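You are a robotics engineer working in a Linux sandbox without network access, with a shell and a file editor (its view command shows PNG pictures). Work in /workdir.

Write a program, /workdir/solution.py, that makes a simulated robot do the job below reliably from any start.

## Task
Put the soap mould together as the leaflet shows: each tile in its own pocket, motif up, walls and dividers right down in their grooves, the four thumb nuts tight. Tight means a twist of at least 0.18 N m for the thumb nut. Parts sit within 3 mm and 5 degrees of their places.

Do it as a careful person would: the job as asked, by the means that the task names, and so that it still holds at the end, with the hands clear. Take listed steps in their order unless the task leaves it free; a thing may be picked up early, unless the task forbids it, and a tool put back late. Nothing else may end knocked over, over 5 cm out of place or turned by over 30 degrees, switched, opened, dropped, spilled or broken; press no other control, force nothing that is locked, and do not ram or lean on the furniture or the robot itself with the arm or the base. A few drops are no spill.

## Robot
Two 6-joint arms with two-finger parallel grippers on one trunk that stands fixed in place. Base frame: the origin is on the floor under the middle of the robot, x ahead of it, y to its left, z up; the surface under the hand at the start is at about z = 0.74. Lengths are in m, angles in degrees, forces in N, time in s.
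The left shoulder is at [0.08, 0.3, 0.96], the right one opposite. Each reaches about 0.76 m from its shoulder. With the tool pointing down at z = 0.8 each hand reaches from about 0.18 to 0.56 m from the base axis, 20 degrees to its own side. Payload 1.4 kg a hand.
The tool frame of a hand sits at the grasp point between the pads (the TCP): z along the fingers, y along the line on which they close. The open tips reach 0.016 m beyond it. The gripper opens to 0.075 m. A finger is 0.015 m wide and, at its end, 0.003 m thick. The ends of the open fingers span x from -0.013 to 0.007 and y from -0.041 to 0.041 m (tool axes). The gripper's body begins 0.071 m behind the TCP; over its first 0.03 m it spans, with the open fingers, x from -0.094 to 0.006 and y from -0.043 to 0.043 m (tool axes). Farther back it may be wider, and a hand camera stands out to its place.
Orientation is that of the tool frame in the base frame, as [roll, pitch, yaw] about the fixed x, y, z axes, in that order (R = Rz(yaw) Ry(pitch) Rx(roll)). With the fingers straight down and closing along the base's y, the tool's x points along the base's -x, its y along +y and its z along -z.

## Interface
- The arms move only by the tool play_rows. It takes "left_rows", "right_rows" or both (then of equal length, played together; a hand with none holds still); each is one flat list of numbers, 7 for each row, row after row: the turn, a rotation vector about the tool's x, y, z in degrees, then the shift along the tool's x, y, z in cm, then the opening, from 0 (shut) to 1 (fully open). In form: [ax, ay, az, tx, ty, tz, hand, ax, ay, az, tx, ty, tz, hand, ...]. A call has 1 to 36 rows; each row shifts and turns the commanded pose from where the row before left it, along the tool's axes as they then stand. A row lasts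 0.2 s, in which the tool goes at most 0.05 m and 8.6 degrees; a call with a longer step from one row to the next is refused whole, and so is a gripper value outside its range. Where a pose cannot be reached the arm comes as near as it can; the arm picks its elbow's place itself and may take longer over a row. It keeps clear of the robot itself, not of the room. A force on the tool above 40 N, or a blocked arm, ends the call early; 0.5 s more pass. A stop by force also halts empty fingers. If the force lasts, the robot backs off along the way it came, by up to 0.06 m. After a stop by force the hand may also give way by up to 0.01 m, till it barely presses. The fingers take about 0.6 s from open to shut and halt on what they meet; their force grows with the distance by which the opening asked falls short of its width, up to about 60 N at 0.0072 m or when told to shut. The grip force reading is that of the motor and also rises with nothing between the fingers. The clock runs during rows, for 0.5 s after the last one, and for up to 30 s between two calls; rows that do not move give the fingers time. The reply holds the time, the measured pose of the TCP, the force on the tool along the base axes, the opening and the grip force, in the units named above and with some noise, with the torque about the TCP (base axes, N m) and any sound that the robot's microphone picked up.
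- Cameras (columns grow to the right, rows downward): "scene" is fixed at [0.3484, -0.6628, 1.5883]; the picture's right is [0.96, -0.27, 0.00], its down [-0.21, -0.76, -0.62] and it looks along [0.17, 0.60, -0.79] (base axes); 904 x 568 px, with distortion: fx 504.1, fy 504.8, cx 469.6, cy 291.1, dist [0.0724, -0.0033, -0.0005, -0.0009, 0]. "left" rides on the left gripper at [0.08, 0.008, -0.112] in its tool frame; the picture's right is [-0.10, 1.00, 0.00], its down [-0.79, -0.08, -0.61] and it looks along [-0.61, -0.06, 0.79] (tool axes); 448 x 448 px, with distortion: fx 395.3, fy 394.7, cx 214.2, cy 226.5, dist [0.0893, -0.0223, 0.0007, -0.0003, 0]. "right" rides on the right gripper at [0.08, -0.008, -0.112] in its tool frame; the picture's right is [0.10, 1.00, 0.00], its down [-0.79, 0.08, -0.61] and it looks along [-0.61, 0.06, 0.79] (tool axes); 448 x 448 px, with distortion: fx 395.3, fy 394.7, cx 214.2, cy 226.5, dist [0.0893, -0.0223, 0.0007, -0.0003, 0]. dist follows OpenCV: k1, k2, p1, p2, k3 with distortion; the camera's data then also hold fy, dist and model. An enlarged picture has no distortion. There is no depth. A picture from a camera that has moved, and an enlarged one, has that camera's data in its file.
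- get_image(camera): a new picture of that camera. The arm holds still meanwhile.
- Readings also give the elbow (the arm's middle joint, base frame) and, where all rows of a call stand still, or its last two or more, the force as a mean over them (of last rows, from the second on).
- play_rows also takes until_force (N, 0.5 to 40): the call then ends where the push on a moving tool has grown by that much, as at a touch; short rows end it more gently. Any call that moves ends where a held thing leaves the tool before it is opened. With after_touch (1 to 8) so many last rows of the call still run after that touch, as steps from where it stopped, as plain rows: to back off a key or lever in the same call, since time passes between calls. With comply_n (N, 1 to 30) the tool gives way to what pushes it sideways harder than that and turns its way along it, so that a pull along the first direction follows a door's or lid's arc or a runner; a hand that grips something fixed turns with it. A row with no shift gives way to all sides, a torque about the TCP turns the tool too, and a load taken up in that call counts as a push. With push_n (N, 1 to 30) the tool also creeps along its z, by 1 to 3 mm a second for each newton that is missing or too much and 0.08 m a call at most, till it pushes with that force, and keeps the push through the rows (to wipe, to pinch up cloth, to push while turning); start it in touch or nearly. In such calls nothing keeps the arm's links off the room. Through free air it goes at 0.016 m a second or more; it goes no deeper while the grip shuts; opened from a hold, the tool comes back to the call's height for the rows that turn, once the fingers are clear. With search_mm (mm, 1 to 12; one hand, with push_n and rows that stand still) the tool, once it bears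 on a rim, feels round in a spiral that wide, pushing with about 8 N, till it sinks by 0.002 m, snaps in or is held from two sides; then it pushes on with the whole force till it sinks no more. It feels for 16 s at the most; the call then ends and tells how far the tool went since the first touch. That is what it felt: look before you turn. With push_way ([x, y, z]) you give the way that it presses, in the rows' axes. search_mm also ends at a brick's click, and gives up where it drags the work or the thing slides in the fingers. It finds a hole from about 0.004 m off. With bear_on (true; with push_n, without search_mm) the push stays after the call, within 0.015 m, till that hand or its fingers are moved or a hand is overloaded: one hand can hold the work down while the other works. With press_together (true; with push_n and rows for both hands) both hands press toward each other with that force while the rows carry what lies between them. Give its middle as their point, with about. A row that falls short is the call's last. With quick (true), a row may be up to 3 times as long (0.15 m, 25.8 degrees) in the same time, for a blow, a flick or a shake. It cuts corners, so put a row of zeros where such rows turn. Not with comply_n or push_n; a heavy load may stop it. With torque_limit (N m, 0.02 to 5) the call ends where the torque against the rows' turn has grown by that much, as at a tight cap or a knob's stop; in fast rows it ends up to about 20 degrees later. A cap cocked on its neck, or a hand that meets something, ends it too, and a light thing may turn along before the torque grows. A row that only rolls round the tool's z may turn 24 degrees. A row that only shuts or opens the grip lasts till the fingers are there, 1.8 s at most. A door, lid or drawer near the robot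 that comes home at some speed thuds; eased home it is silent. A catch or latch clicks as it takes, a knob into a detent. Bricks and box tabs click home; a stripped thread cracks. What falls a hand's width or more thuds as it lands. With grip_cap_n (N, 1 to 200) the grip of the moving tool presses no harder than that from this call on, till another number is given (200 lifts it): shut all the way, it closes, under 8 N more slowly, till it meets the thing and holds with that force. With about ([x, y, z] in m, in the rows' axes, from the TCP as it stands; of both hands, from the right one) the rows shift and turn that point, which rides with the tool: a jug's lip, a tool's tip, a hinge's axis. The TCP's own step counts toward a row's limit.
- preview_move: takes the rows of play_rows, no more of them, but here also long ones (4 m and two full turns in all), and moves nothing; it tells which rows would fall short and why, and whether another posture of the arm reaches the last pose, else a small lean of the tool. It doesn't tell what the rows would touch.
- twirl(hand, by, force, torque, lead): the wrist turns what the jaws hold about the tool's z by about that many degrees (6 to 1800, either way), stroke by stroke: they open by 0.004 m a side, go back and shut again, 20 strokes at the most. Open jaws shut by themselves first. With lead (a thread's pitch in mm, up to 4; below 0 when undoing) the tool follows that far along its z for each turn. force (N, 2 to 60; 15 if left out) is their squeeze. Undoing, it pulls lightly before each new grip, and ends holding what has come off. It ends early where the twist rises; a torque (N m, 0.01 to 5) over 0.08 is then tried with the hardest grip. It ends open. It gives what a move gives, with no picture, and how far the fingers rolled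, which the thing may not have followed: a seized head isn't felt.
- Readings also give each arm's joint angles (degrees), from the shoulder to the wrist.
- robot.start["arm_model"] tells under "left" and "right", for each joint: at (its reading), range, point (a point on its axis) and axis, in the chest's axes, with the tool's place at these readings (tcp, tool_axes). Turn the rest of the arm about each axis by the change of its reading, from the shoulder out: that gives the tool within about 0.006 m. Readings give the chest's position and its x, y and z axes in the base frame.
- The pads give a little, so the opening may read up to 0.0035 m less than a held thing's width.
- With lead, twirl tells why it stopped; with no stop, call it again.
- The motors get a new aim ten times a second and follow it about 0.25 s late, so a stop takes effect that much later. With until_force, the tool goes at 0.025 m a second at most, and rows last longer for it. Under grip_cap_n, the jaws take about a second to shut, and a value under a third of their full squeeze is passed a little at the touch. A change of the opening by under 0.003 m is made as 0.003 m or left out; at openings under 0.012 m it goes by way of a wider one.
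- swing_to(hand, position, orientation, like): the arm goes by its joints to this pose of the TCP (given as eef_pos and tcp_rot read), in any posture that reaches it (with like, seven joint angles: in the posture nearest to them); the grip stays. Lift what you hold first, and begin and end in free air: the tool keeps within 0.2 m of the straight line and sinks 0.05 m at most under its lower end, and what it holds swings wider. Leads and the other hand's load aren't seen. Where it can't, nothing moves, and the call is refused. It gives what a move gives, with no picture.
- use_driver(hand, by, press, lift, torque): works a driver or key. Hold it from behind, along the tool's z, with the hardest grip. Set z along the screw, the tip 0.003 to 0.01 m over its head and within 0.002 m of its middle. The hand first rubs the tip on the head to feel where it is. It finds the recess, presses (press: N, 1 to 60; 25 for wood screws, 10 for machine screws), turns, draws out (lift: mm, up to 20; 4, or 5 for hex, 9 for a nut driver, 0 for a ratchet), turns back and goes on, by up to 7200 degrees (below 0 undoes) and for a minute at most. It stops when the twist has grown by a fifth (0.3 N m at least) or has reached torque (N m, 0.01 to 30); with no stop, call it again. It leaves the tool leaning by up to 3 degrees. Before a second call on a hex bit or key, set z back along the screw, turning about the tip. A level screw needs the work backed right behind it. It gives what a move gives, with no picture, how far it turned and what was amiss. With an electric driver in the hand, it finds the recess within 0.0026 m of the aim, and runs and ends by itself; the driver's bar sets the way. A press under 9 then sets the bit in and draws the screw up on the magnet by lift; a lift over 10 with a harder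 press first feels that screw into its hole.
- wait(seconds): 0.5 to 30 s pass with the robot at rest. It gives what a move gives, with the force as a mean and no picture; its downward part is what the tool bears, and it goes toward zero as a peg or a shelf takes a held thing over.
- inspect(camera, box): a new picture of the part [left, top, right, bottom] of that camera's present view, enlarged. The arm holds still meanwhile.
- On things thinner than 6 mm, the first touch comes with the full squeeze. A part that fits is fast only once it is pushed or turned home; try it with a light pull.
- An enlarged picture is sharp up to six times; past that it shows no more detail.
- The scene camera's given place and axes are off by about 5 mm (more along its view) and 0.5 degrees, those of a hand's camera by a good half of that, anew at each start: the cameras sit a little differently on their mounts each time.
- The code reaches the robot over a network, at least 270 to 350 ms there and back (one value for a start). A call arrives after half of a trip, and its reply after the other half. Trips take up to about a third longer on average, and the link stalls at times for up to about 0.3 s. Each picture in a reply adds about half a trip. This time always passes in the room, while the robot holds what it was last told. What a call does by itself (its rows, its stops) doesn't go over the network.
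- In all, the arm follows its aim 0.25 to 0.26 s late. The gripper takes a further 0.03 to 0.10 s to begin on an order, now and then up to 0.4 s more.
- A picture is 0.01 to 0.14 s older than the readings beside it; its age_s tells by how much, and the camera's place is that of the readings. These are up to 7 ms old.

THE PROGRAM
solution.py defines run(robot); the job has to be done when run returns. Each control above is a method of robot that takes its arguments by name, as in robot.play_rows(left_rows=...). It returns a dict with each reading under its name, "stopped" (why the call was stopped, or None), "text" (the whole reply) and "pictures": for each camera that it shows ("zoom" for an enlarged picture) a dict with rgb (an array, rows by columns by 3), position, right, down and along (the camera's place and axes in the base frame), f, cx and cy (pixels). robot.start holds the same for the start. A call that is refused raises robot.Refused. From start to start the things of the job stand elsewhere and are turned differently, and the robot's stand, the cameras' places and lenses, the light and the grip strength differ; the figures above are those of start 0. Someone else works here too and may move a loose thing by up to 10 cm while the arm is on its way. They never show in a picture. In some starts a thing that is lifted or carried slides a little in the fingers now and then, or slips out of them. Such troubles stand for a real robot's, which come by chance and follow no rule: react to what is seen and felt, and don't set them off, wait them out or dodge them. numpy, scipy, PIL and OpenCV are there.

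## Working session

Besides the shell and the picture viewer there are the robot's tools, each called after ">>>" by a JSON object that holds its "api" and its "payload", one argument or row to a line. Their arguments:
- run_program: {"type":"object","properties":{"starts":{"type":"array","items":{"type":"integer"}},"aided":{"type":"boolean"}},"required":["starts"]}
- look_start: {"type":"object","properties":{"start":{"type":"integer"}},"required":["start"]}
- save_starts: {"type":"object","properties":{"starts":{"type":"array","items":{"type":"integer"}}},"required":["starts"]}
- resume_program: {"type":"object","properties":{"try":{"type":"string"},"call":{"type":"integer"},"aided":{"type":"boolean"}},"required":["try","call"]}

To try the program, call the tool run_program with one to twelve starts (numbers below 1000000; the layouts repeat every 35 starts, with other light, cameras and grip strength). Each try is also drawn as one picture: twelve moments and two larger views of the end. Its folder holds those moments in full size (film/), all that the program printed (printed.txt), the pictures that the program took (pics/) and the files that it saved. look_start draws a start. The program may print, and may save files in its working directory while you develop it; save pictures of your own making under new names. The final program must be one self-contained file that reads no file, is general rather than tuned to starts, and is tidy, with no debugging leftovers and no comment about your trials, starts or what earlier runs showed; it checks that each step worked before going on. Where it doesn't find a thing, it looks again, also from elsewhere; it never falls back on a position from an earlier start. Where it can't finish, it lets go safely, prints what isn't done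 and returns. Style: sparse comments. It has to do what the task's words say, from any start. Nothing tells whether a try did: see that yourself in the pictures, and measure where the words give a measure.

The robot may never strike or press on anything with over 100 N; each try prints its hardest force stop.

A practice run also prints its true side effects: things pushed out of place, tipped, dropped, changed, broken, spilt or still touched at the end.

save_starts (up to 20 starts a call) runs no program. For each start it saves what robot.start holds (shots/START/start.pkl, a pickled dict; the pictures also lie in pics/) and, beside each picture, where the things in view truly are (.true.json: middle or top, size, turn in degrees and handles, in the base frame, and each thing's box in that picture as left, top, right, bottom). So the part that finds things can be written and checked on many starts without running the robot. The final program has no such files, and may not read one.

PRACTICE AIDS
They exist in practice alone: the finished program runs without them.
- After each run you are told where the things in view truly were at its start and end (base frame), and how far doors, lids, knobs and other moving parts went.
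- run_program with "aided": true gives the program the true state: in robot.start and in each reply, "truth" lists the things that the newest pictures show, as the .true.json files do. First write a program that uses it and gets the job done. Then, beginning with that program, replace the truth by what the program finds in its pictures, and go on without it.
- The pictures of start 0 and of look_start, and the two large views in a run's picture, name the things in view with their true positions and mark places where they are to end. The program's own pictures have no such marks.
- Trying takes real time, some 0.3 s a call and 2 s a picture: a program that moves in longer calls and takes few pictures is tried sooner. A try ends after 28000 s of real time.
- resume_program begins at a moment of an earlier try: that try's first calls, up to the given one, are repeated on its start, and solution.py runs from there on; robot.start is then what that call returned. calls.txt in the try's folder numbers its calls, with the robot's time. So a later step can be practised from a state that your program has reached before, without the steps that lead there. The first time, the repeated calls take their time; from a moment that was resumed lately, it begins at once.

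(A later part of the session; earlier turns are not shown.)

```bash
cd /workdir && cat src/80_job.py; cat dev/debug.py dev/main.py
```

```text
# ---------------------------------------------------------------- the job

EASY, AWKWARD = 5, 14


class Job(Hands):
    def goals(self, slot):
        return [self.base.world @ where for where in slot.poses]

    def nearest_first(self, thing):
        return sorted(self.rig.arms, key=lambda arm: np.linalg.norm(thing.world[:3, 3] - arm.foot))

    def anywhere(self, arms, part):
        return lambda spots, yaws: awkwardness(arms, part.kind, spots, yaws, 0.46)

    def relocate(self, part, cost_of, ghosts=(), suits=lambda goal: True):
        """Moves a part to a free place on the table, if there is a way."""
        goals = free_places(part, self.things + list(ghosts), self.outline, cost_of)
        for batch in (goals[:4], goals[4:12], goals[12:]):
            batch = list(filter(suits, batch))
            for arm in self.nearest_first(part) if batch else ():
                way = plan(arm, part, self.things, batch, 0.012)
                if way and way.cost < 2 * AWKWARD:
                    self.pick(way)
                    self.put_down(arm, way.goal)
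                    return True
        return False

    def clear_away(self, parts, ghosts):
        """Moves parts out of the way of these shapes, and if possible also out of the rack's way."""
        lane = complex(*self.rack.world[:2, 3]) - np.linspace(0.05, 0.2, 4)[:, None]
        for part in parts:
            reach = self.anywhere(self.nearest_first(part)[:1], part)
            if not self.relocate(part, lambda spots, yaws: reach(spots, yaws) + 3 * (abs(spots - lane).min(0) < 0.11), ghosts):
                return False
        return True

    def shove(self, thing, cost_of):
        """Slides a thing to a place where it costs less, if there is a way."""
        riders, ways = self.riders(thing), []
        for arm in self.rig.arms:
            for points, hook in contacts(arm, thing, riders):
                if hook or not (riders and ways):
                    way = slide_plan(arm, thing, riders, points, hook, self.things, self.outline, functools.partial(cost_of, arm))
                    ways += [(way[0] + (not hook) * (50 if riders else 15) + 2 * whim(thing), arm, hook, *way[1:])] if way else []
        for _, arm, hook, touch, move, blockers in sorted(ways, key=lambda way: way[0]):
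            ghosts = [Thing(t.kind, between(t.world, move @ t.world, s)) for t in [thing] + riders for s in (0.33, 0.67, 1)]
            if self.clear_away(blockers, ghosts):
                self.slide(arm, thing, touch, move, hook)
                return True
        return False

    def draw_near(self, part):
        """Slides a part that is hard to take, or the rack that it stands in, to a better place, if there is a way."""
        wanted = self.riders(self.rack) if part.parent else [part]
        limit = EASY if part.parent or grounded(part) and stance(part)[1][2] < 0.02 else 3 * AWKWARD
        if all(any((way := plan(arm, t, self.things)) and way.cost < limit for arm in self.nearest_first(t)) for t in wanted):
            return False
        reach = 0.47 if part.parent or grounded(part) else 0.62
        return self.shove(part.chain()[-1], lambda arm, moves, turns: sum(
            awkwardness([arm], t.kind, planar(t.world)[0] + moves, yaw_of(t.world) + turns, reach) for t in wanted))

    def stand_up(self, nut):
        """Sets a nut down more upright than it lies, or at least in the open, if there is a way."""
        now = np.arccos(np.clip(nut.world[2, 2], -1, 1)) / DEG
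        places = free_places(Thing('nut', stance(nut)[0]), self.around(nut), self.outline, self.anywhere(self.rig.arms, nut))[::3]
        for incline in [a for a in (0, 10, 20, 90, 100, 110) if a < now - 25] + [now]:
            goals = [T @ nut_rest(incline * DEG) @ flat(0, 0, 0, spin * DEG) for T in places for spin in range(0, 180, 30 if now > 150 else 180)]
            for arm in self.nearest_first(nut):
                way = goals and plan(arm, nut, self.things, goals, 0.012)
                if way and way.cost < 2 * AWKWARD:
                    self.pick(way)
                    self.put_down(arm, way.goal)
                    return True
        return False

    def return_rack(self):
        while self.rack_home is not None and self.rack in self.things and self.rack.handled < 12:
            off, askew = planar(self.rack.T)[0] - planar(self.rack_home)[0], wrap(yaw_of(self.rack.T) - yaw_of(self.rack_home), np.pi)
            cost_of = lambda arm, moves, turns: (abs(off + moves) / 0.005) ** 2 + ((askew + turns) / (3.2 * DEG)) ** 2
            if cost_of(None, 0, 0) < 40 or not self.shove(self.rack, cost_of):
                return

    def arrange(self):
        """Takes the base to where the arms reach all that is left to do, and moves the nuts that the mould would shut in."""
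        for _ in range(4):
            needs = []
            for slot in [s for s in self.slots if not s.done]:
                sides = {self.nearest_first(t)[0] for t in self.loose() if t.name == slot.name and slot.kind != 'nut'}
                needs.append((slot, {arm: 12 * bool(sides and arm not in sides) for arm in self.rig.arms}))
            target, blockers = base_target(self.base, needs, self.around(self.base, *self.riders(self.base)), self.outline)
            mould = [Thing('base', target)] + [Thing(slot.kind, target @ slot.poses[0]) for slot in self.slots]
            for nut in [t for t in self.loose() if t.kind == 'nut' and t not in blockers]:
                ways = (plan(arm, nut, mould + [t for t in self.loose() if t.kind == 'nut']) for arm in self.nearest_first(nut))
                blockers += [nut] * (not any(way and way.cost < EASY for way in ways))
            if self.clear_away(blockers, [Thing('base', between(self.base.world, target, share)) for share in (0.33, 0.67, 1)]):
                if gap(target, self.base.world)[0] < 1e-6:
                    return
                self.drag_base(target)

    def deliver(self, arm, slots):
        """Puts the part in this hand into one of the slots, or else down on the table."""
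        def easiest(goals):
            poses = np.array(goals).reshape(-1, 4, 4) @ inverse(part.T)
            cost = strain(arm, poses, ENTRY[part.kind] + 0.008, 4 * DEG) + 0.3 * abs(arm.solve(poses) - arm.q).max(1) ** 2
            cost += [max(0.002 - clearance(T, hand_points(arm.width + 0.004), self.around(part), table=False), 0) / 0.0005 for T in poses]
            return (cost + 0.05 * np.arange(len(poses))).argmin() if np.isfinite(cost).any() else None

        part = arm.held
        arm.tries += 1
        options = [(slot, where) for slot in slots if slot.name == part.name for where in slot.poses]
        if options and arm.tries <= 3 and arm.pivoted() < 25 * DEG:
            i = easiest([self.base.world @ where for _, where in options])
            if i is not None:
                return self.place(arm, *options[i])
        for blindly in (False, True)[arm.tries > 5:]:
            part.T = inverse(arm.way.grasp) if blindly else part.T
            lying = Thing(part.kind, pose(arm.way.attitude, part.world[:3, 3]))
            goals = free_places(lying, self.around(part), self.outline, self.anywhere([arm], part))
            i = easiest(goals)
            if i is not None:
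                return self.put_down(arm, goals[i], blindly)
        raise Trouble(f'there is no place for the {part.name}')

    def bring(self, part, slot):
        """Makes a part ready for a slot that it cannot be taken straight to; tells whether there was a way."""
        entry, goals = ENTRY[slot.kind], self.goals(slot)
        if self.draw_near(part):
            return True
        if part.kind == 'nut' and not upright(part):
            return self.stand_up(part)
        ways = [way for way in (plan(arm, part, self.things) for arm in self.rig.arms) if way]
        if upright(part) and 'divider' not in part.kind:
            for arm in self.rig.arms if ways else ():
                suits = lambda goal: (way := plan(arm, part, self.things, goals, entry, at=goal)) and way.cost < AWKWARD - 3
                if plan(arm, part, self.things, goals, entry, offered=True) and self.relocate(part, self.anywhere([arm], part), suits=suits):
                    return True
            return False
        for to_table in (False, True):
            for giver in [way.arm for way in ways]:
                taker = self.rig.other(giver)
                if to_table:
                    standing = Thing(part.kind, shift(0.4, 0, TABLE))
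                    goals = free_places(standing, self.around(part), self.outline, self.anywhere([taker], part))[:6]
                way = goals and handover(giver, taker, part, self.things, goals, entry)
                if way:
                    self.hand_over(*way)
                    return True
        return False

    def fill(self, slots):
        """Takes up a part for one of these slots, or does what is needed before that."""
        pairs = [(slot, part) for slot in slots for part in self.loose() if part.name == slot.name]
        for part in [t for t in self.loose() if t.fallen]:
            self.scrutinise(part)
        strays = [t for t in self.loose() if t.parent is None and not grounded(t)]
        if strays:
            top = max(strays, key=lambda t: stance(t)[0][2, 3])
            if all(part is not top for _, part in pairs):
                if self.relocate(top, self.anywhere(self.nearest_first(top)[:1], top)) or self.draw_near(top):
                    return
            pairs = [(slot, part) for slot, part in pairs if part is top] or pairs
        if not pairs:
            self.search()
            if any(t.name == slot.name for t in self.loose() for slot in slots):
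                return
            raise Trouble(f'the {slots[0].name} is nowhere to be seen')
        best = None
        for rank in (0, 1):
            for slot, part in pairs:
                if upright(part) and not (best and best.cost < EASY):
                    way = plan(self.nearest_first(part)[rank], part, self.things, self.goals(slot), ENTRY[slot.kind])
                    best = way if way and (not best or way.cost < best.cost) else best
        if not best or best.cost > AWKWARD:
            pairs.sort(key=lambda pair: np.linalg.norm(pair[1].world[:3, 3] - self.nearest_first(pair[1])[0].foot))
            if any(self.bring(part, slot) for slot, part in pairs):
                return
            if not best:
                self.arranged = None
                raise Trouble(f'no hand can bring the {pairs[0][1].name} to its place')
        elif (best.cost > EASY or best.part.parent) and self.draw_near(best.part):
            return
        self.pick(best)

    def adopt(self):
        """Counts parts that turn out to lie in their places."""
        for slot, part in itertools.product(self.due(), self.loose()):
            for where in slot.poses:
                if not slot.part and part.parent is None and part.name == slot.name:
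                    aside, low, _ = self.misfit(part, where)
                    if self.seated(part, where) or part.kind == 'nut' and upright(part) and aside < 0.009 and low < 0.006:
                        self.fix(part, slot, where)

    def advance(self):
        """Does the next thing that is due, and tells whether there was any."""
        self.adopt()
        due, holding = self.due(), [arm for arm in self.rig.arms if arm.held]
        if not due:
            return False
        if self.base not in self.things:
            self.search()
            if self.base not in self.things:
                raise Trouble('the base is nowhere to be seen')
        elif holding:
            self.deliver(holding[0], [slot for slot in due if not slot.part])
        elif self.arranged is None or gap(self.arranged, self.base.world)[0] > 0.03:
            self.arrange()
            self.arranged = self.base.world
        elif any(slot.part for slot in due):
            self.tighten(next(slot for slot in due if slot.part))
        else:
            if all(t.parent is self.base for t in self.parts if 'divider' in t.kind):
                self.return_rack()
            self.fill(due)
        return True

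    def recover(self, looking=True):
        """Gets the hands clear after a trouble, and looks at what has changed."""
        rig = self.rig
        for arm in rig.arms:
            part = arm.held
            if part and (arm.opening < 0.6 * arm.width or part.parent is not arm.tool):
                arm.held = None
                if part.parent is arm.tool:
                    self.lose(part)
            if not arm.held and arm.asked == 0 and arm.opening > 0.002:
                rig.grip({arm: arm.opening + 0.008})
            if not arm.held and arm.tool.T[2, 3] < TABLE + 0.15 and self.alarm is None:
                self.alarm = arm.tool.T[:3, 3]
        if apart(rig.left.body(), rig.right.body()) < 0.03:
            self.withdraw([arm for arm in rig.arms if not arm.held])
        for arm in sorted(rig.arms, key=lambda arm: bool(arm.held)):
            if arm.tool.T[2, 3] < TABLE + 0.15:
                self.rise(arm, HOVER + (ENTRY[arm.held.kind] if arm.held else 0))
            if rig.other(arm).held and not arm.held:
                self.park(arm)
        if looking and self.outline is None:
            self.prepare()
        elif looking and self.alarm is not None:
            self.search()

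    def finish(self, troubled):
        """Puts down what is still held, and takes the hands away."""
        for _ in range(8):
            try:
                if troubled:
                    self.recover(looking=False)
                for arm in sorted(self.rig.arms, key=lambda arm: not arm.held):
                    if arm.held:
                        self.deliver(arm, [])
                    self.park(arm)
                return
            except Exception as trouble:
                print('Trouble:', trouble)
                troubled = True

    def work(self):
        troubled, troubles = True, []
        for _ in range(300):
            try:
                if troubled:
                    self.recover()
                    troubled = False
                if not self.advance():
                    break
            except Exception as trouble:
                print('Trouble:', trouble)
                progress = sum(slot.done for slot in self.slots)
                troubled, troubles = True, [past for past in troubles if past[0] == progress] + [(progress, str(trouble))]
                if len(troubles) > 20 or troubles.count(troubles[-1]) > (3 if 'nowhere' in str(trouble) else 7):
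                    break
        self.finish(troubled)
        left = [slot.name + ' is not ' + ('tight' if slot.part else 'in its place') for slot in self.slots if not slot.done]
        print('Not done: ' + '; '.join(left) if left else 'The mould is put together.')


def run(robot):
    Job(robot).work()
# ======== development only
import pickle, time, os, traceback
np.set_printoptions(precision=2, suppress=True, linewidth=170)
DBG = dict(calls=0, fits=0, t0=time.time())
def say(*a): print(f"[{DBG['calls']} {time.time()-DBG['t0']:.0f}s]", *a, flush=True)
def tw(T): return to_twist(T)*[1e3,1e3,1e3,57.3,57.3,57.3]
class Tap:
    def __init__(s, robot): s._r=robot; s.start=robot.start; s.Refused=robot.Refused; s.truth={}
    def __getattr__(s, name):
        def call(**k):
            r=getattr(s._r,name)(**k); DBG['calls']+=1
            if r.get('stopped'): say('STOPPED',name,r['stopped'])
            if name=='play_rows':
                L=[l for l in r['text'].split('\n') if l.strip() and not l.startswith(('left_','right_','chest','truth','t:'))]
                key=''.join(c for c in ' '.join(L) if not c.isdigit() and c not in '.-')
                DBG.setdefault('texts',{}); DBG['texts'][key]=DBG['texts'].get(key,0)+1
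                if DBG['texts'][key]<=2 or any(w in key for w in('short','sound','thud','clear')): say('TEXT',L)
            if 'truth' in r: DBG['truth']=r['truth']
            return r
        return call
def overlay(view,edges):
    im=view.rgb[...,::-1].copy()
    for e in edges:
        if e.view is not view: continue
        for u,c,o in zip(e.uv,e.clear,e.offset):
            x,y=np.round(u).astype(int)
            if x>=0 and y>=0: im[y:y+2,x:x+2]=(255,0,255) if c>.2 and abs(o)<1 else (255,255,0)
    return im
_refine=Fit.refine
def refine(self,*a,**k):
    _refine(self,*a,**k)
    import sys
    who=sys._getframe(1).f_code.co_name
    if who in DBG.get('quiet',()): return self
    DBG['fits']+=1; os.makedirs('fits',exist_ok=True)
    cv2.imwrite(f"fits/{DBG['calls']:04d}_{who}.jpg",np.hstack([cv2.resize(overlay(v,self.edges),None,fx=448/v.rgb.shape[0],fy=448/v.rgb.shape[0]) for v in self.views]))
    moved={n:tw(inverse(self.start[n])@n.T) for n in self.priors}
    main=[t for t in self.things if t in self.priors and (t.parent is None or not isinstance(t.parent,Thing))][:3]
    say(' fit',who,'%.2f/%d'%self.support(),'|'.join(f"{t.name} %.2f/%d {moved[t].round(1)}"%self.support(t) for t in main),*[moved[n].round(1) for n in moved if not isinstance(n,Thing)])
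    return self
Fit.refine=refine
_play=Rig.play
def play(self,paths,**o):
    r=_play(self,paths,**o)
    if 'torque_limit' in o or o.get('grip_cap_n')==12:
        for arm in paths: say('  twist',*o.values(),self.reply[arm.name+'_moment'],'w %.1f'%(arm.opening*1e3),self.reply[arm.name+'_finger_force'])
    if 'push_n' in o or DBG.get('verbose'):
        for arm,p in paths.items(): say('  play',arm.name,len(p),'pos',arm.tool.T[:3,3]*1e3,'off',(arm.read[:3,3]-p[-1][:3,3])*1e3,(rotvec(arm.read[:3,:3]@p[-1][:3,:3].T)/DEG).round(1),'F',self.reply[arm.name+'_ft_force'],'w %.1f'%(arm.opening*1e3))
    return r
Rig.play=play
def truth_things(truth):
    out=[]
    for t in truth:
        n=t['name']; kind={'mould base':'base','clamp bar':'bar','thumb nut':'nut'}.get(n,'tile' if 'tile' in n else n)
        out.append(Thing(kind,flat(*t['centre'][:2],t['foot_top_z'][0],(t['yaw']+90*(kind=='tile'))*DEG),n.split()[0] if kind=='tile' else kind))
    return out
def checkpoint(job):
    r=job.rig.robot; job.rig.robot=None; rep=job.rig.reply; job.rig.reply=None
    os.makedirs('ck',exist_ok=True); open(f"ck/{DBG['calls']}.pkl",'wb').write(dumps(job)); job.rig.robot=r; job.rig.reply=rep
import io
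class _P(pickle.Pickler):
    def persistent_id(s,o):
        if isinstance(o,type) and o.__name__ in globals() and globals()[o.__name__] is o: return ('c',o.__name__)
        if isinstance(o,Shape): return ('s',[k for k,v in SHAPES.items() if v is o][0])
    def reducer_override(s,o):
        if not isinstance(o,type) and type(o).__name__ in globals() and globals()[type(o).__name__] is type(o) and hasattr(o,'__dict__'):
            import copyreg; return copyreg._reconstructor,(type(o),object,None),o.__dict__
        return NotImplemented
class _U(pickle.Unpickler):
    def persistent_load(s,p): return globals()[p[1]] if p[0]=='c' else SHAPES[p[1]]
def dumps(o): b=io.BytesIO(); _P(b).dump(o); return b.getvalue()
def restore(path,robot):
    job=_U(open(path,'rb')).load(); job.rig.robot=robot
    for t in [job.base,job.rack]+job.parts: t.__dict__.setdefault('fallen',0)
    DBG['calls']=int(os.path.basename(path)[:-4])
    DECK.T = shift(*np.mean([apply(arm.links[0], arm.foot) - arm.foot for arm in job.rig.arms], 0)[:2], TABLE)
    if robot is not None and 'left_eef_pos' in robot.start: job.rig.update(robot.start)
    return job

def resume(robot):
    import glob
    t=robot.start['t'] if 't' in robot.start else float(robot.start['text'].split('t: ')[1].split()[0])
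    if t==0: return None
    best=[]
    for f in glob.glob('/workdir/runs/*/ck/*.pkl'):
        n=int(os.path.basename(f)[:-4]); c=os.path.dirname(f)+'/../calls.txt'
        if not os.path.exists(c): continue
        for l in open(c):
            w=l.split()
            if w and w[0]==str(n) and abs(float(w[1])-t)<0.06: best.append(f)
    f=sorted(best)[-1]; job=restore(f,robot); say('resumed',f); return job
# ======== dev main
import resource, sys, builtins
DBG['quiet']=('examine','find_mount')
def xy(T): return '(%.3f,%.3f,%.3f,%.0f)'%(T[0,3],T[1,3],T[2,3],yaw_of(T)/DEG)
def show(a):
    if isinstance(a,Arm): return a.name
    if isinstance(a,Thing): return a.name+xy(a.world)
    if isinstance(a,Slot): return 'slot '+a.name
    if isinstance(a,Plan): return f'{a.arm.name} {show(a.part)} cost {a.cost:.1f} lean {a.lean/DEG:.0f} tilt {np.arccos(-a.grasp[2,2])/DEG:.0f} at {a.grasp[0,3]*1e3:.0f} open {a.opening*1e3:.0f}'
    if isinstance(a,np.ndarray) and a.shape==(4,4): return xy(a)
    return ''
def logged(name):
    f=getattr(Job,name)
    def g(self,*a,**k):
        say('>',name,*map(show,a))
        try: return f(self,*a,**k)
        except Trouble as e:
            if not hasattr(e,'told'): e.told=1; say('!! in',name,e)
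            raise
    setattr(Job,name,g)
for _n in 'spot_base calibrate search pick put_down hand_over place tighten slide drag_base arrange recover lose return_rack bring stand_up scrutinise draw_near'.split(): logged(_n)
_misfit=Job.misfit
def misfit(self,part,where):
    m=_misfit(self,part,where); s='misfit %s'%tw(inverse(self.base.world@where)@part.world).round(1)
    if s!=DBG.get('last') and m[0]<0.03: say('  ',s,'xy %.1f z %.1f..%.1f'%tuple(np.array(m)*1e3))
    DBG['last']=s; return m
Job.misfit=misfit
_search=Job.search
def search(self,*a,**k):
    before=set(self.things); _search(self,*a,**k); say('  found',*[show(t) for t in self.things if t not in before],'LOST',[t.name for t in self.lost()])
Job.search=search
_advance=Job.advance
class Stop(BaseException): pass
def advance(self):
    checkpoint(self)
    if DBG.get('until') and DBG['until'](self) or time.time()-DBG['t0']>DBG.get('limit',1e9): raise Stop
    return _advance(self)
Job.advance=advance
def run(robot):
    robot=Tap(robot); job=resume(robot) or Job(robot)
    try: job.work()
    except Stop: say('stop')
    except Exception: traceback.print_exc(file=sys.stdout)
    say('END',sum(s.done for s in job.slots),'done; MB',resource.getrusage(0).ru_maxrss//1024,'cpu %.0f'%time.process_time())
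    print(' '*2100+'.')
def print(*a,**k):
    if len(a)==2 and isinstance(a[1],Exception) and not isinstance(a[1],Trouble): builtins.print('CRASH',traceback.format_exc())
    builtins.print(*a,**k)
```

```bash
cd /workdir && cat src/30_arm.py && sed -n 265,360p src/40_plan.py
```

```text
# ---------------------------------------------------------------- the arms

LIMITS = np.array([(-148, 173), (-88, 118), (2, 175), (-88, 88), (2, 178), (-118, 118)]) * DEG
STRAIGHTEST, ELBOW_PLAY = 26 * DEG, 8.5 * DEG
SLACK = np.array([0.7, 0.6, 0.8, 1.2, 1.6, 1.5]) * DEG
WIDEST = 0.075


class Trouble(Exception):
    """A step did not work."""


def camera_pose(picture):
    return pose(np.c_[picture['right'], picture['down'], picture['along']], picture['position'])


def hand_things(T, opening):
    return [Thing('hand', T)] + [Thing('finger', T @ np.diag([1, side, 1, 1]) @ shift(y=opening / 2)) for side in (1, -1)]


class Arm:
    """The readings' kinematics, and a calibrated copy of them that tells where the tool truly is."""

    def __init__(self, name):
        self.name, self.side = name, 1 if name == 'left' else -1
        s = self.side
        self.foot = np.array([0.06, 0.3 * s, 0.96])
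        self.pivots = self.foot + [(0, 0, 0), (0.02, 0, 0), (0.02, 0, 0.264), (-0.04, 0, 0.509), (-0.04, 0, 0.583),
                                   (-0.04, 0, 0.583), (0.004, -0.1663 * s, 0.583)]
        self.axes = np.array([(0, 0, -s), (0, 1, 0), (0, 1, 0), (0, 1, 0), (-s, 0, 0), (0, 1, 0)], float)
        self.home = pose(np.array([(1, 0, 0), (0, 0, -s), (0, s, 0)]), self.pivots[6])
        self.screws = np.zeros((6, 4, 4))
        for screw, axis, pivot in zip(self.screws, self.axes, self.pivots):
            screw[:3, :3], screw[:3, 3] = np.cross(np.eye(3), axis), np.cross(pivot, axis)
        along = unit(np.array([-0.6092, -0.0596 * s, 0.7908]))
        right = unit(np.cross(along, UP))
        self.tool = Node(np.eye(4))
        self.camera = Node(pose(np.c_[right, np.cross(along, right), along], (0.08, 0.0078 * s, -0.112)), self.tool)
        self.q = self.read = self.aim = self.aimed = self.opening = self.held = self.way = self.width = None
        self.asked, self.tries = WIDEST, 0
        self.forget()

    def forget(self):
        self.sightings, self.flaws, self.doubt, self.fix = [], np.zeros(48), np.eye(48), np.eye(4)
        self.links = self.flawed_links(self.flaws)

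    def flawed_links(self, flaws):
        """Each link is a little out of shape, and each joint reads off."""
        twists = flaws[:42].reshape(7, 6) * np.vstack([spread(10, 0.4), [spread(0.8, 0.15)] * 5, spread(1.5, 0.3)])
        twists[:6, 3:] += self.axes * (flaws[42:] * (0.7, 0.7, 1, 3, 2, 2) * DEG)[:, None]
        twists[:2, 4] += np.array([-0.7, 0.8]) * DEG
        return [shift(*p) @ from_twist(x) @ shift(*-p) for p, x in zip(self.pivots, twists)]

    def forward(self, q, links=None):
        q = np.asarray(q)[..., None, None]
        T = np.eye(4)
        for i, screw in enumerate(self.screws):
            if links:
                T = T @ links[i]
            T = T @ (np.eye(4) + np.sin(q[..., i, :, :]) * screw + (1 - np.cos(q[..., i, :, :])) * screw @ screw)
        return (T @ links[6] if links else T) @ self.home

    def limbs(self, q):
        T, parts = np.eye(4), []
        for kind, screw, angle in zip((None, 'upper arm', 'forearm', 'wrist'), self.screws, self.true_posture(q, self.links)):
            T = T @ (np.eye(4) + np.sin(angle) * screw + (1 - np.cos(angle)) * screw @ screw)
            parts += [Thing(kind, T @ shift(*self.foot))] if kind else []
        return parts

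    def body(self):
        return self.limbs(self.q) + hand_things(self.tool.T, self.opening)

    def backward(self, T):
        x, z = T[..., :3, 0], T[..., :3, 2]
        wrist = T[..., :3, 3] - 0.1663 * z - 0.044 * x - self.foot
        out = unit(wrist * (1, 1, 0))
        dot = lambda a, b: (a * b).sum(-1)
        pitch = np.arctan2(dot(z, out), z[..., 2]) % (2 * np.pi)
        level = out * np.cos(pitch)[..., None] - UP * np.sin(pitch)[..., None]
        r, h = dot(wrist, out) - 0.02 - 0.074 * np.sin(pitch), wrist[..., 2] - 0.074 * np.cos(pitch)
        upper, fore = 0.264, np.hypot(0.06, 0.245)
        bend = np.arccos(np.clip((r * r + h * h - upper ** 2 - fore ** 2) / (2 * upper * fore), -1, 1))
        q2 = np.arctan2(r, h) - np.arctan2(fore * np.sin(bend), upper + fore * np.cos(bend))
        q3 = bend + np.arctan2(0.06, 0.245)
        return np.stack([-self.side * np.arctan2(out[..., 1], out[..., 0]), q2, q3, pitch - q2 - q3,
                         np.arccos(np.clip(-self.side * dot(z, np.cross(UP, out)), -1, 1)),
                         -self.side * np.arctan2(dot(np.cross(level, x), z), dot(level, x))], -1)

    def true_posture(self, q, links):
        """The wrist sags, and the elbow is never farther from its reading than its play."""
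        sagged, pitch = np.array(q), np.sum(q[..., 1:4], -1)
        sagged[..., 3] += 0.8 * DEG * np.sin(pitch)
        sagged[..., 4] -= 0.5 * DEG * np.cos(pitch) * np.cos(q[..., 4])
        true = self.backward(self.forward(sagged, links))
        excess = np.clip(true[..., 2], q[..., 2] - ELBOW_PLAY, q[..., 2] + ELBOW_PLAY) - true[..., 2]
        return true + excess[..., None] * (0, -0.49, 1, -0.51, 0, 0)

    def truly(self, q):
        return self.fix @ self.forward(self.true_posture(q, self.links))

    def solve(self, T):
        """The joint readings at which the tool truly has this pose (or these poses)."""
        q = true = self.backward(inverse(self.fix) @ np.asarray(T))
        for _ in range(5):
            q = q + wrap(true - self.true_posture(q, self.links))
        q[..., 2] = np.where(true[..., 2] < STRAIGHTEST - ELBOW_PLAY, 0, q[..., 2])
        return q

    def ease(self, q):
        """How far the posture is from the nearest joint limit and from the stretched arm."""
        return np.minimum(np.minimum(q - LIMITS[:, 0], LIMITS[:, 1] - q).min(-1) - 2 * DEG, q[..., 2] - STRAIGHTEST)

    def first_reached(self, poses):
        return poses[np.minimum(self.ease(self.solve(poses)), -3 * DEG).argmax()]

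    def pivoted(self):
        """How far the part in the hand has turned between the pads."""
        return gap(self.held.T @ self.way.grasp, np.eye(4))[1]

    def take(self, read):
        self.read = read
        self.tool.T = self.truly(self.q) @ inverse(self.forward(self.q)) @ read

    def keep_fix(self):
        """Keeps what a fit has made of the tool's pose as a correction for the moves nearby."""
        fitted = self.tool.T
        self.fix = np.eye(4)
        self.take(self.read)
        self.fix, self.tool.T = fitted @ inverse(self.tool.T), fitted

    def linearise(self, q):
        """The camera's pose, and how it changes with the flaws."""
        C = self.forward(self.true_posture(q, self.links)) @ self.camera.T
        back = inverse(C)
        D = np.array([back @ self.forward(self.true_posture(q, self.flawed_links(self.flaws + step))) @ self.camera.T
                      for step in 1e-3 * np.eye(48)])
        return C, np.moveaxis(np.concatenate([D[..., :3, 3], D[..., (2, 0, 1), (1, 2, 0)]], -1), 0, -1) / 1e-3

    def camera_doubt(self, q):
        J = self.linearise(q)[1]
        return J @ self.doubt @ np.swapaxes(J, -1, -2) + np.diag(spread(0.8, 0.15) ** 2)

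    def learn(self, camera, covariance):
        """Takes the camera's fitted pose as a sighting, and fits the flaws to all sightings."""
        seen = camera @ inverse(self.read @ self.camera.T) @ self.forward(self.q) @ self.camera.T
        self.sightings.append((self.q, seen, inverse(np.linalg.cholesky(covariance + np.diag(spread(0.6, 0.12) ** 2)))))
        qs, seen, whiten = map(np.array, zip(*self.sightings))
        for _ in range(2):
            C, J = self.linearise(qs)
            r = np.einsum('nij,nj->ni', whiten, [to_twist(D) for D in inverse(C) @ seen])
            w = 1 / np.sqrt(1 + (r * r).mean(1) / 9) if _ else np.ones(len(r))
            J, r = (w[:, None, None] * whiten @ J).reshape(-1, 48), (w[:, None] * r).ravel()
            self.doubt = inverse(J.T @ J + np.eye(48))
            self.flaws = self.flaws + self.doubt @ (J.T @ r - self.flaws)
            self.links = self.flawed_links(self.flaws)
        self.take(self.read)


class Rig:
    """Talks to the robot."""

    def __init__(self, robot):
        self.robot = robot
        self.left, self.right = self.arms = Arm('left'), Arm('right')
        self.scene = Node(camera_pose(robot.start['pictures']['scene']))
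        self.update(robot.start)
        for arm in self.arms:
            arm.aimed = arm.read

    def other(self, arm):
        return self.arms[arm is self.left]

    def update(self, reply):
        self.reply = reply
        for arm in self.arms:
            roll, pitch, yaw = np.array(reply[arm.name + '_tcp_rot']) * DEG
            arm.q = np.delete(reply[arm.name + '_joint angles'], 2) * DEG
            arm.take(pose(turn((0, 0, yaw)) @ turn((0, pitch, 0)) @ turn((roll, 0, 0)), reply[arm.name + '_eef_pos']))
            arm.opening = reply[arm.name + '_opening']
            arm.aim = arm.read
        return reply

    def play(self, paths, onward=False, **options):
        """Plays paths of poses, given as the readings would have them, and tells why they were stopped, if so.

        A path makes up for the error that the last one left, unless it goes onward from where that one aimed."""
        for arm in paths if onward else ():
            arm.aim = arm.aimed
        paths = {arm: line(arm.aim, path[0], 0.04, 8 * DEG) + list(path[1:]) for arm, path in paths.items()}
        count = max(map(len, paths.values()))
        for first in range(0, count, 36):
            rows, aims = {}, {}
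            for arm, path in paths.items():
                poses = [arm.aim] + [path[min(i, len(path) - 1)] for i in range(first, min(first + 36, count))]
                steps = np.array([to_twist(inverse(a) @ b) for a, b in zip(poses, poses[1:])])
                table = np.c_[steps[:, 3:] / DEG, steps[:, :3] * 100, np.full(len(steps), arm.asked / WIDEST)]
                rows[arm.name + '_rows'], aims[arm] = np.round(table, 5).ravel().tolist(), poses[-1]
            stopped = self.update(self.robot.play_rows(**rows, **options))['stopped']
            if 'meet the other arm' in self.reply['text']:
                raise Trouble("the arms are in each other's way")
            for arm, aim in aims.items():
                arm.aimed = arm.read if stopped else aim
            for arm in self.arms:
                if arm.held and arm.opening < 0.6 * arm.width:
                    raise Trouble(f'the {arm.held.name} slipped out of the fingers')
            if stopped:
                return stopped
            for arm in aims if first + 36 < count else ():
                arm.aim = arm.aimed

    def rows_through(self, arm, postures, step):
        """Poses for a way through these postures, straight in the joints' space."""
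        path, last = [], arm.q
        for q in postures:
            fine = arm.forward(np.linspace(last, q, 9))
            lengths = [max(np.array(gap(a, b)) / (step, step * 7.5 * DEG / 0.04)) for a, b in zip(fine, fine[1:])]
            path += list(arm.forward(np.linspace(last, q, int(8 * max(lengths)) + 2)[1:]))
            last = q
        return path

    def rows_along(self, arm, poses, step):
        """Poses for a way that is truly straight between these poses."""
        path = [arm.tool.T]
        for T in poses:
            path += line(path[-1], T, step)
        return self.reachable(arm, path[1:])

    def reachable(self, arm, poses):
        """True poses as the readings would have them."""
        postures = arm.solve(poses)
        if arm.ease(postures).min() < -6 * DEG:
            raise Trouble(f'the {arm.name} arm cannot reach there')
        return list(arm.forward(postures))

    def follow(self, paths, **options):
        stopped = self.play(paths, **options)
        if stopped:
            raise Trouble(stopped)

    def move(self, arm, *poses, step=0.02, **options):
        self.follow({arm: self.rows_along(arm, poses, step)}, **options)

    def settle(self, arm, T, within=0.7 * MM, lever=0.05, tries=3):
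        """Corrects the tool's pose till it is that near, for points as far from it as the lever."""
        for _ in range(tries):
            offset, angle = gap(arm.tool.T, T)
            if np.hypot(offset, angle * lever) < within:
                break
            self.move(arm, T)

    def way_in(self, arm, T):
        """Poses that lead up and come down to this one from the same side in every joint, so that friction and play act alike."""
        q, above = arm.solve([T, raised(T, 0.01)])
        way = (above - q) * (0, 1, 1, 1, 0, 0)
        way = np.where(way < 0, -1, 1) * np.clip(abs(way), SLACK, 4 * DEG)
        clear = [raised(arm.aim, T[2, 3] - arm.tool.T[2, 3] + 0.004)] * int(arm.tool.T[2, 3] < T[2, 3])
        return clear + line(clear[0] if clear else arm.aim, arm.forward(q + way), 0.02) + list(arm.forward(q + np.outer((1, 0.5, 0), way)))

    def trim(self, arm, share, touching):
        """Lets the next move make up for only a share of the last one's error and, after a touch, hardly press any harder."""
        arm.aim = between(arm.aimed, arm.read, share)
        arm.aim[2, 3] = min(arm.read[2, 3], arm.aimed[2, 3] + (0.001 if touching else np.inf))

    def grip(self, widths, **options):
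        for arm, width in widths.items():
            arm.asked = float(np.clip(width, 0, WIDEST))
        self.play({arm: [arm.aimed] * (3 if arm.asked == 0 else 1) for arm in widths}, onward=True, **options)

    def picture(self, camera, box=None):
        if box is None:
            return self.robot.get_image(camera=camera)['pictures'][camera]
        return self.robot.inspect(camera=camera, box=[int(round(b)) for b in box])['pictures']['zoom']

    def look(self, arm, box=None):
        return View(self.picture(arm.name, box), arm.camera, self.other(arm).body()).mask_gripper(arm.opening)


    return np.where(good, (np.maximum(20 * DEG - ease, 0) / (10 * DEG)) ** 2 + stretch ** 2 + ((q[0, ..., 4] - np.pi / 2) / 0.9) ** 2, np.inf)


def whim(part, count=None):
    """Random costs that vary the ways to handle a part after several attempts."""
    return RNG.random(count) * np.clip(part.handled - 2, 0, 4)


def leaning(W, grasps, lean):
    """Grasps turned about a part's length, round a point near the fingertips."""
    turned = pose(turn((lean, 0, 0))) @ grasps
    turned[..., 3] += (grasps - turned) @ (0, 0, 0.007, 1)
    return W @ turned


class Plan:
    def __init__(self, arm, part, attitude, grasp, lean, width, opening, goal, least, cost):
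        self.arm, self.part, self.attitude, self.grasp, self.lean = arm, part, attitude, grasp, lean
        self.width, self.opening, self.goal, self.least, self.cost = width, opening, goal, least, cost

    def pick(self):
        return leaning(self.part.world, self.grasp, self.lean)


def plans(arm, part, things, goals=None, entry=0.0, at=None, offered=False):
    """Ways to take a part, where it lies or as it is offered upright, and to put it at one of the goals; the likeliest first."""
    lying = Thing(part.kind, np.eye(4) if offered else part.world if at is None else at)
    F, (_, width, height) = stance(lying)
    tips, _, most = GRIPS[part.kind]
    if not upright(lying):
        tips, most = np.interp(height / MM, *(((15, 20), (1.2, 5)) if part.kind == 'nut' else ((5, 18, 50), (1, 6, 33)))), 0
    leans, easy_lean, widening = np.arange(-most, most + 1, 4) * DEG if not offered else np.zeros(1), 7 * DEG, 0.02
    righting = not offered and at is None and propped(part)
    if righting:
        tips, leans, easy_lean, widening = 26, np.linspace(0, np.arctan2(-F[2, 1], F[2, 2]), 6), 25 * DEG, 0.028
    grasps, cost = grasps_of(part.kind, round(tips, 1), not upright(lying) or lying.world[2, 2] < 0.98)
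    grasps = inverse(lying.world) @ F @ grasps
    widths = np.where((abs(grasps[:, 2, 1]) > 0.5) & (part.kind == 'nut'), part.shape.size[2], width)
    cost = np.where(abs(grasps[:, 2, 1] * grasps[:, :2, 1].T).max(0) > 0.15, np.inf, cost + whim(part, len(cost)))
    others = [t for t in things if t is not part]
    poses = np.array([leaning(lying.world, grasps, lean) for lean in leans])
    total = (cost + (leans[:, None] / easy_lean) ** 2 + (0 if offered else strain(arm, poses, HOVER)))[None]
    if goals is not None and total.min() < np.inf:
        ends = np.array(goals)[:, None] @ grasps
        fair, further = (abs(ends[..., 2, 1]) < 0.15) & (ends[..., 2, 2] < -0.66), np.full(ends.shape[:2], np.inf)
        further[fair] = strain(arm, ends[fair], entry + 0.008)
        total = total + further[:, None]

    @functools.lru_cache(maxsize=None)
    def take(l, g):
        options = []
        for spare in np.array([0.018, 0.011, 0.006]) if not offered else ():
            opening = min(widths[g] + spare + widening * abs(leans[l]), WIDEST)
            cloud = hand_points(opening)
            if clearance(poses[l, g], hand_points(opening + 0.02), [lying], table=False) < 0.001:
                break
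            if clearance(poses[l, g], cloud, []) > 0:
                end = about(F[:3, 3], F[:3, 0] * leans[l]) @ lying.world @ grasps[g]
                stages = [poses[l, g]] + (line(poses[l, g], end, 0.007) if righting else [])
                options.append((min(*(clearance(T, cloud, others, table=False) for T in stages), spare / 2 - 0.0005), opening))
                if options[-1][0] > 0.005:
                    break
        return (1, min(widths[g] + 0.022, WIDEST)) if offered else max(options, default=(-1, 0))

    @functools.lru_cache(maxsize=None)
    def give(k, g):
        cloud = hand_points(widths[g] + 0.003)
        return 1 if goals is None else clearance(ends[k, g], cloud, others, table=False) * (clearance(ends[k, g], cloud, []) > -0.0005)

    for k, l, g in zip(*np.unravel_index(np.argsort(total, None)[:np.isfinite(total).sum()], total.shape)):
        room, opening = take(l, g)
        if room > 0.0003 and give(k, g) > 0:
            crowding = (max(0.005 - room, 0) / 0.002) ** 2 + (max(0.003 - give(k, g), 0) / 0.0015) ** 2
            yield Plan(arm, part, lying.world[:3, :3], grasps[g], leans[l], widths[g], opening, goals and goals[k],
                       total[k, l, g], total[k, l, g] + crowding)
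        if take.cache_info().misses + give.cache_info().misses > 1200:
            return


def plan(*arguments, **options):
    """The best of those ways, or None."""
    best = None
    for way in plans(*arguments, **options):
        if best and way.least > best.cost - 0.3:
            break
        best = way if not best or way.cost < best.cost else best
    return best


def handover(giver, taker, part, things, goals, entry):
    """A way for one hand to take a part as it lies, one for the other hand to take it over, and the part's pose meanwhile."""
    gives = list(itertools.islice(plans(giver, part, things), 40))
    takes = list(itertools.islice(plans(taker, part, things, goals, entry, offered=True), 60)) if gives else []
    meetings = np.array([pose(turn(unit(RNG.normal(size=3)) * np.pi * RNG.random() ** 0.4), p) @ shift(z=-part.shape.size[2] / 2)
                         for p in RNG.uniform((0.38, -0.14, TABLE + 0.11), (0.55, 0.14, TABLE + 0.27), (3000, 3))])
```

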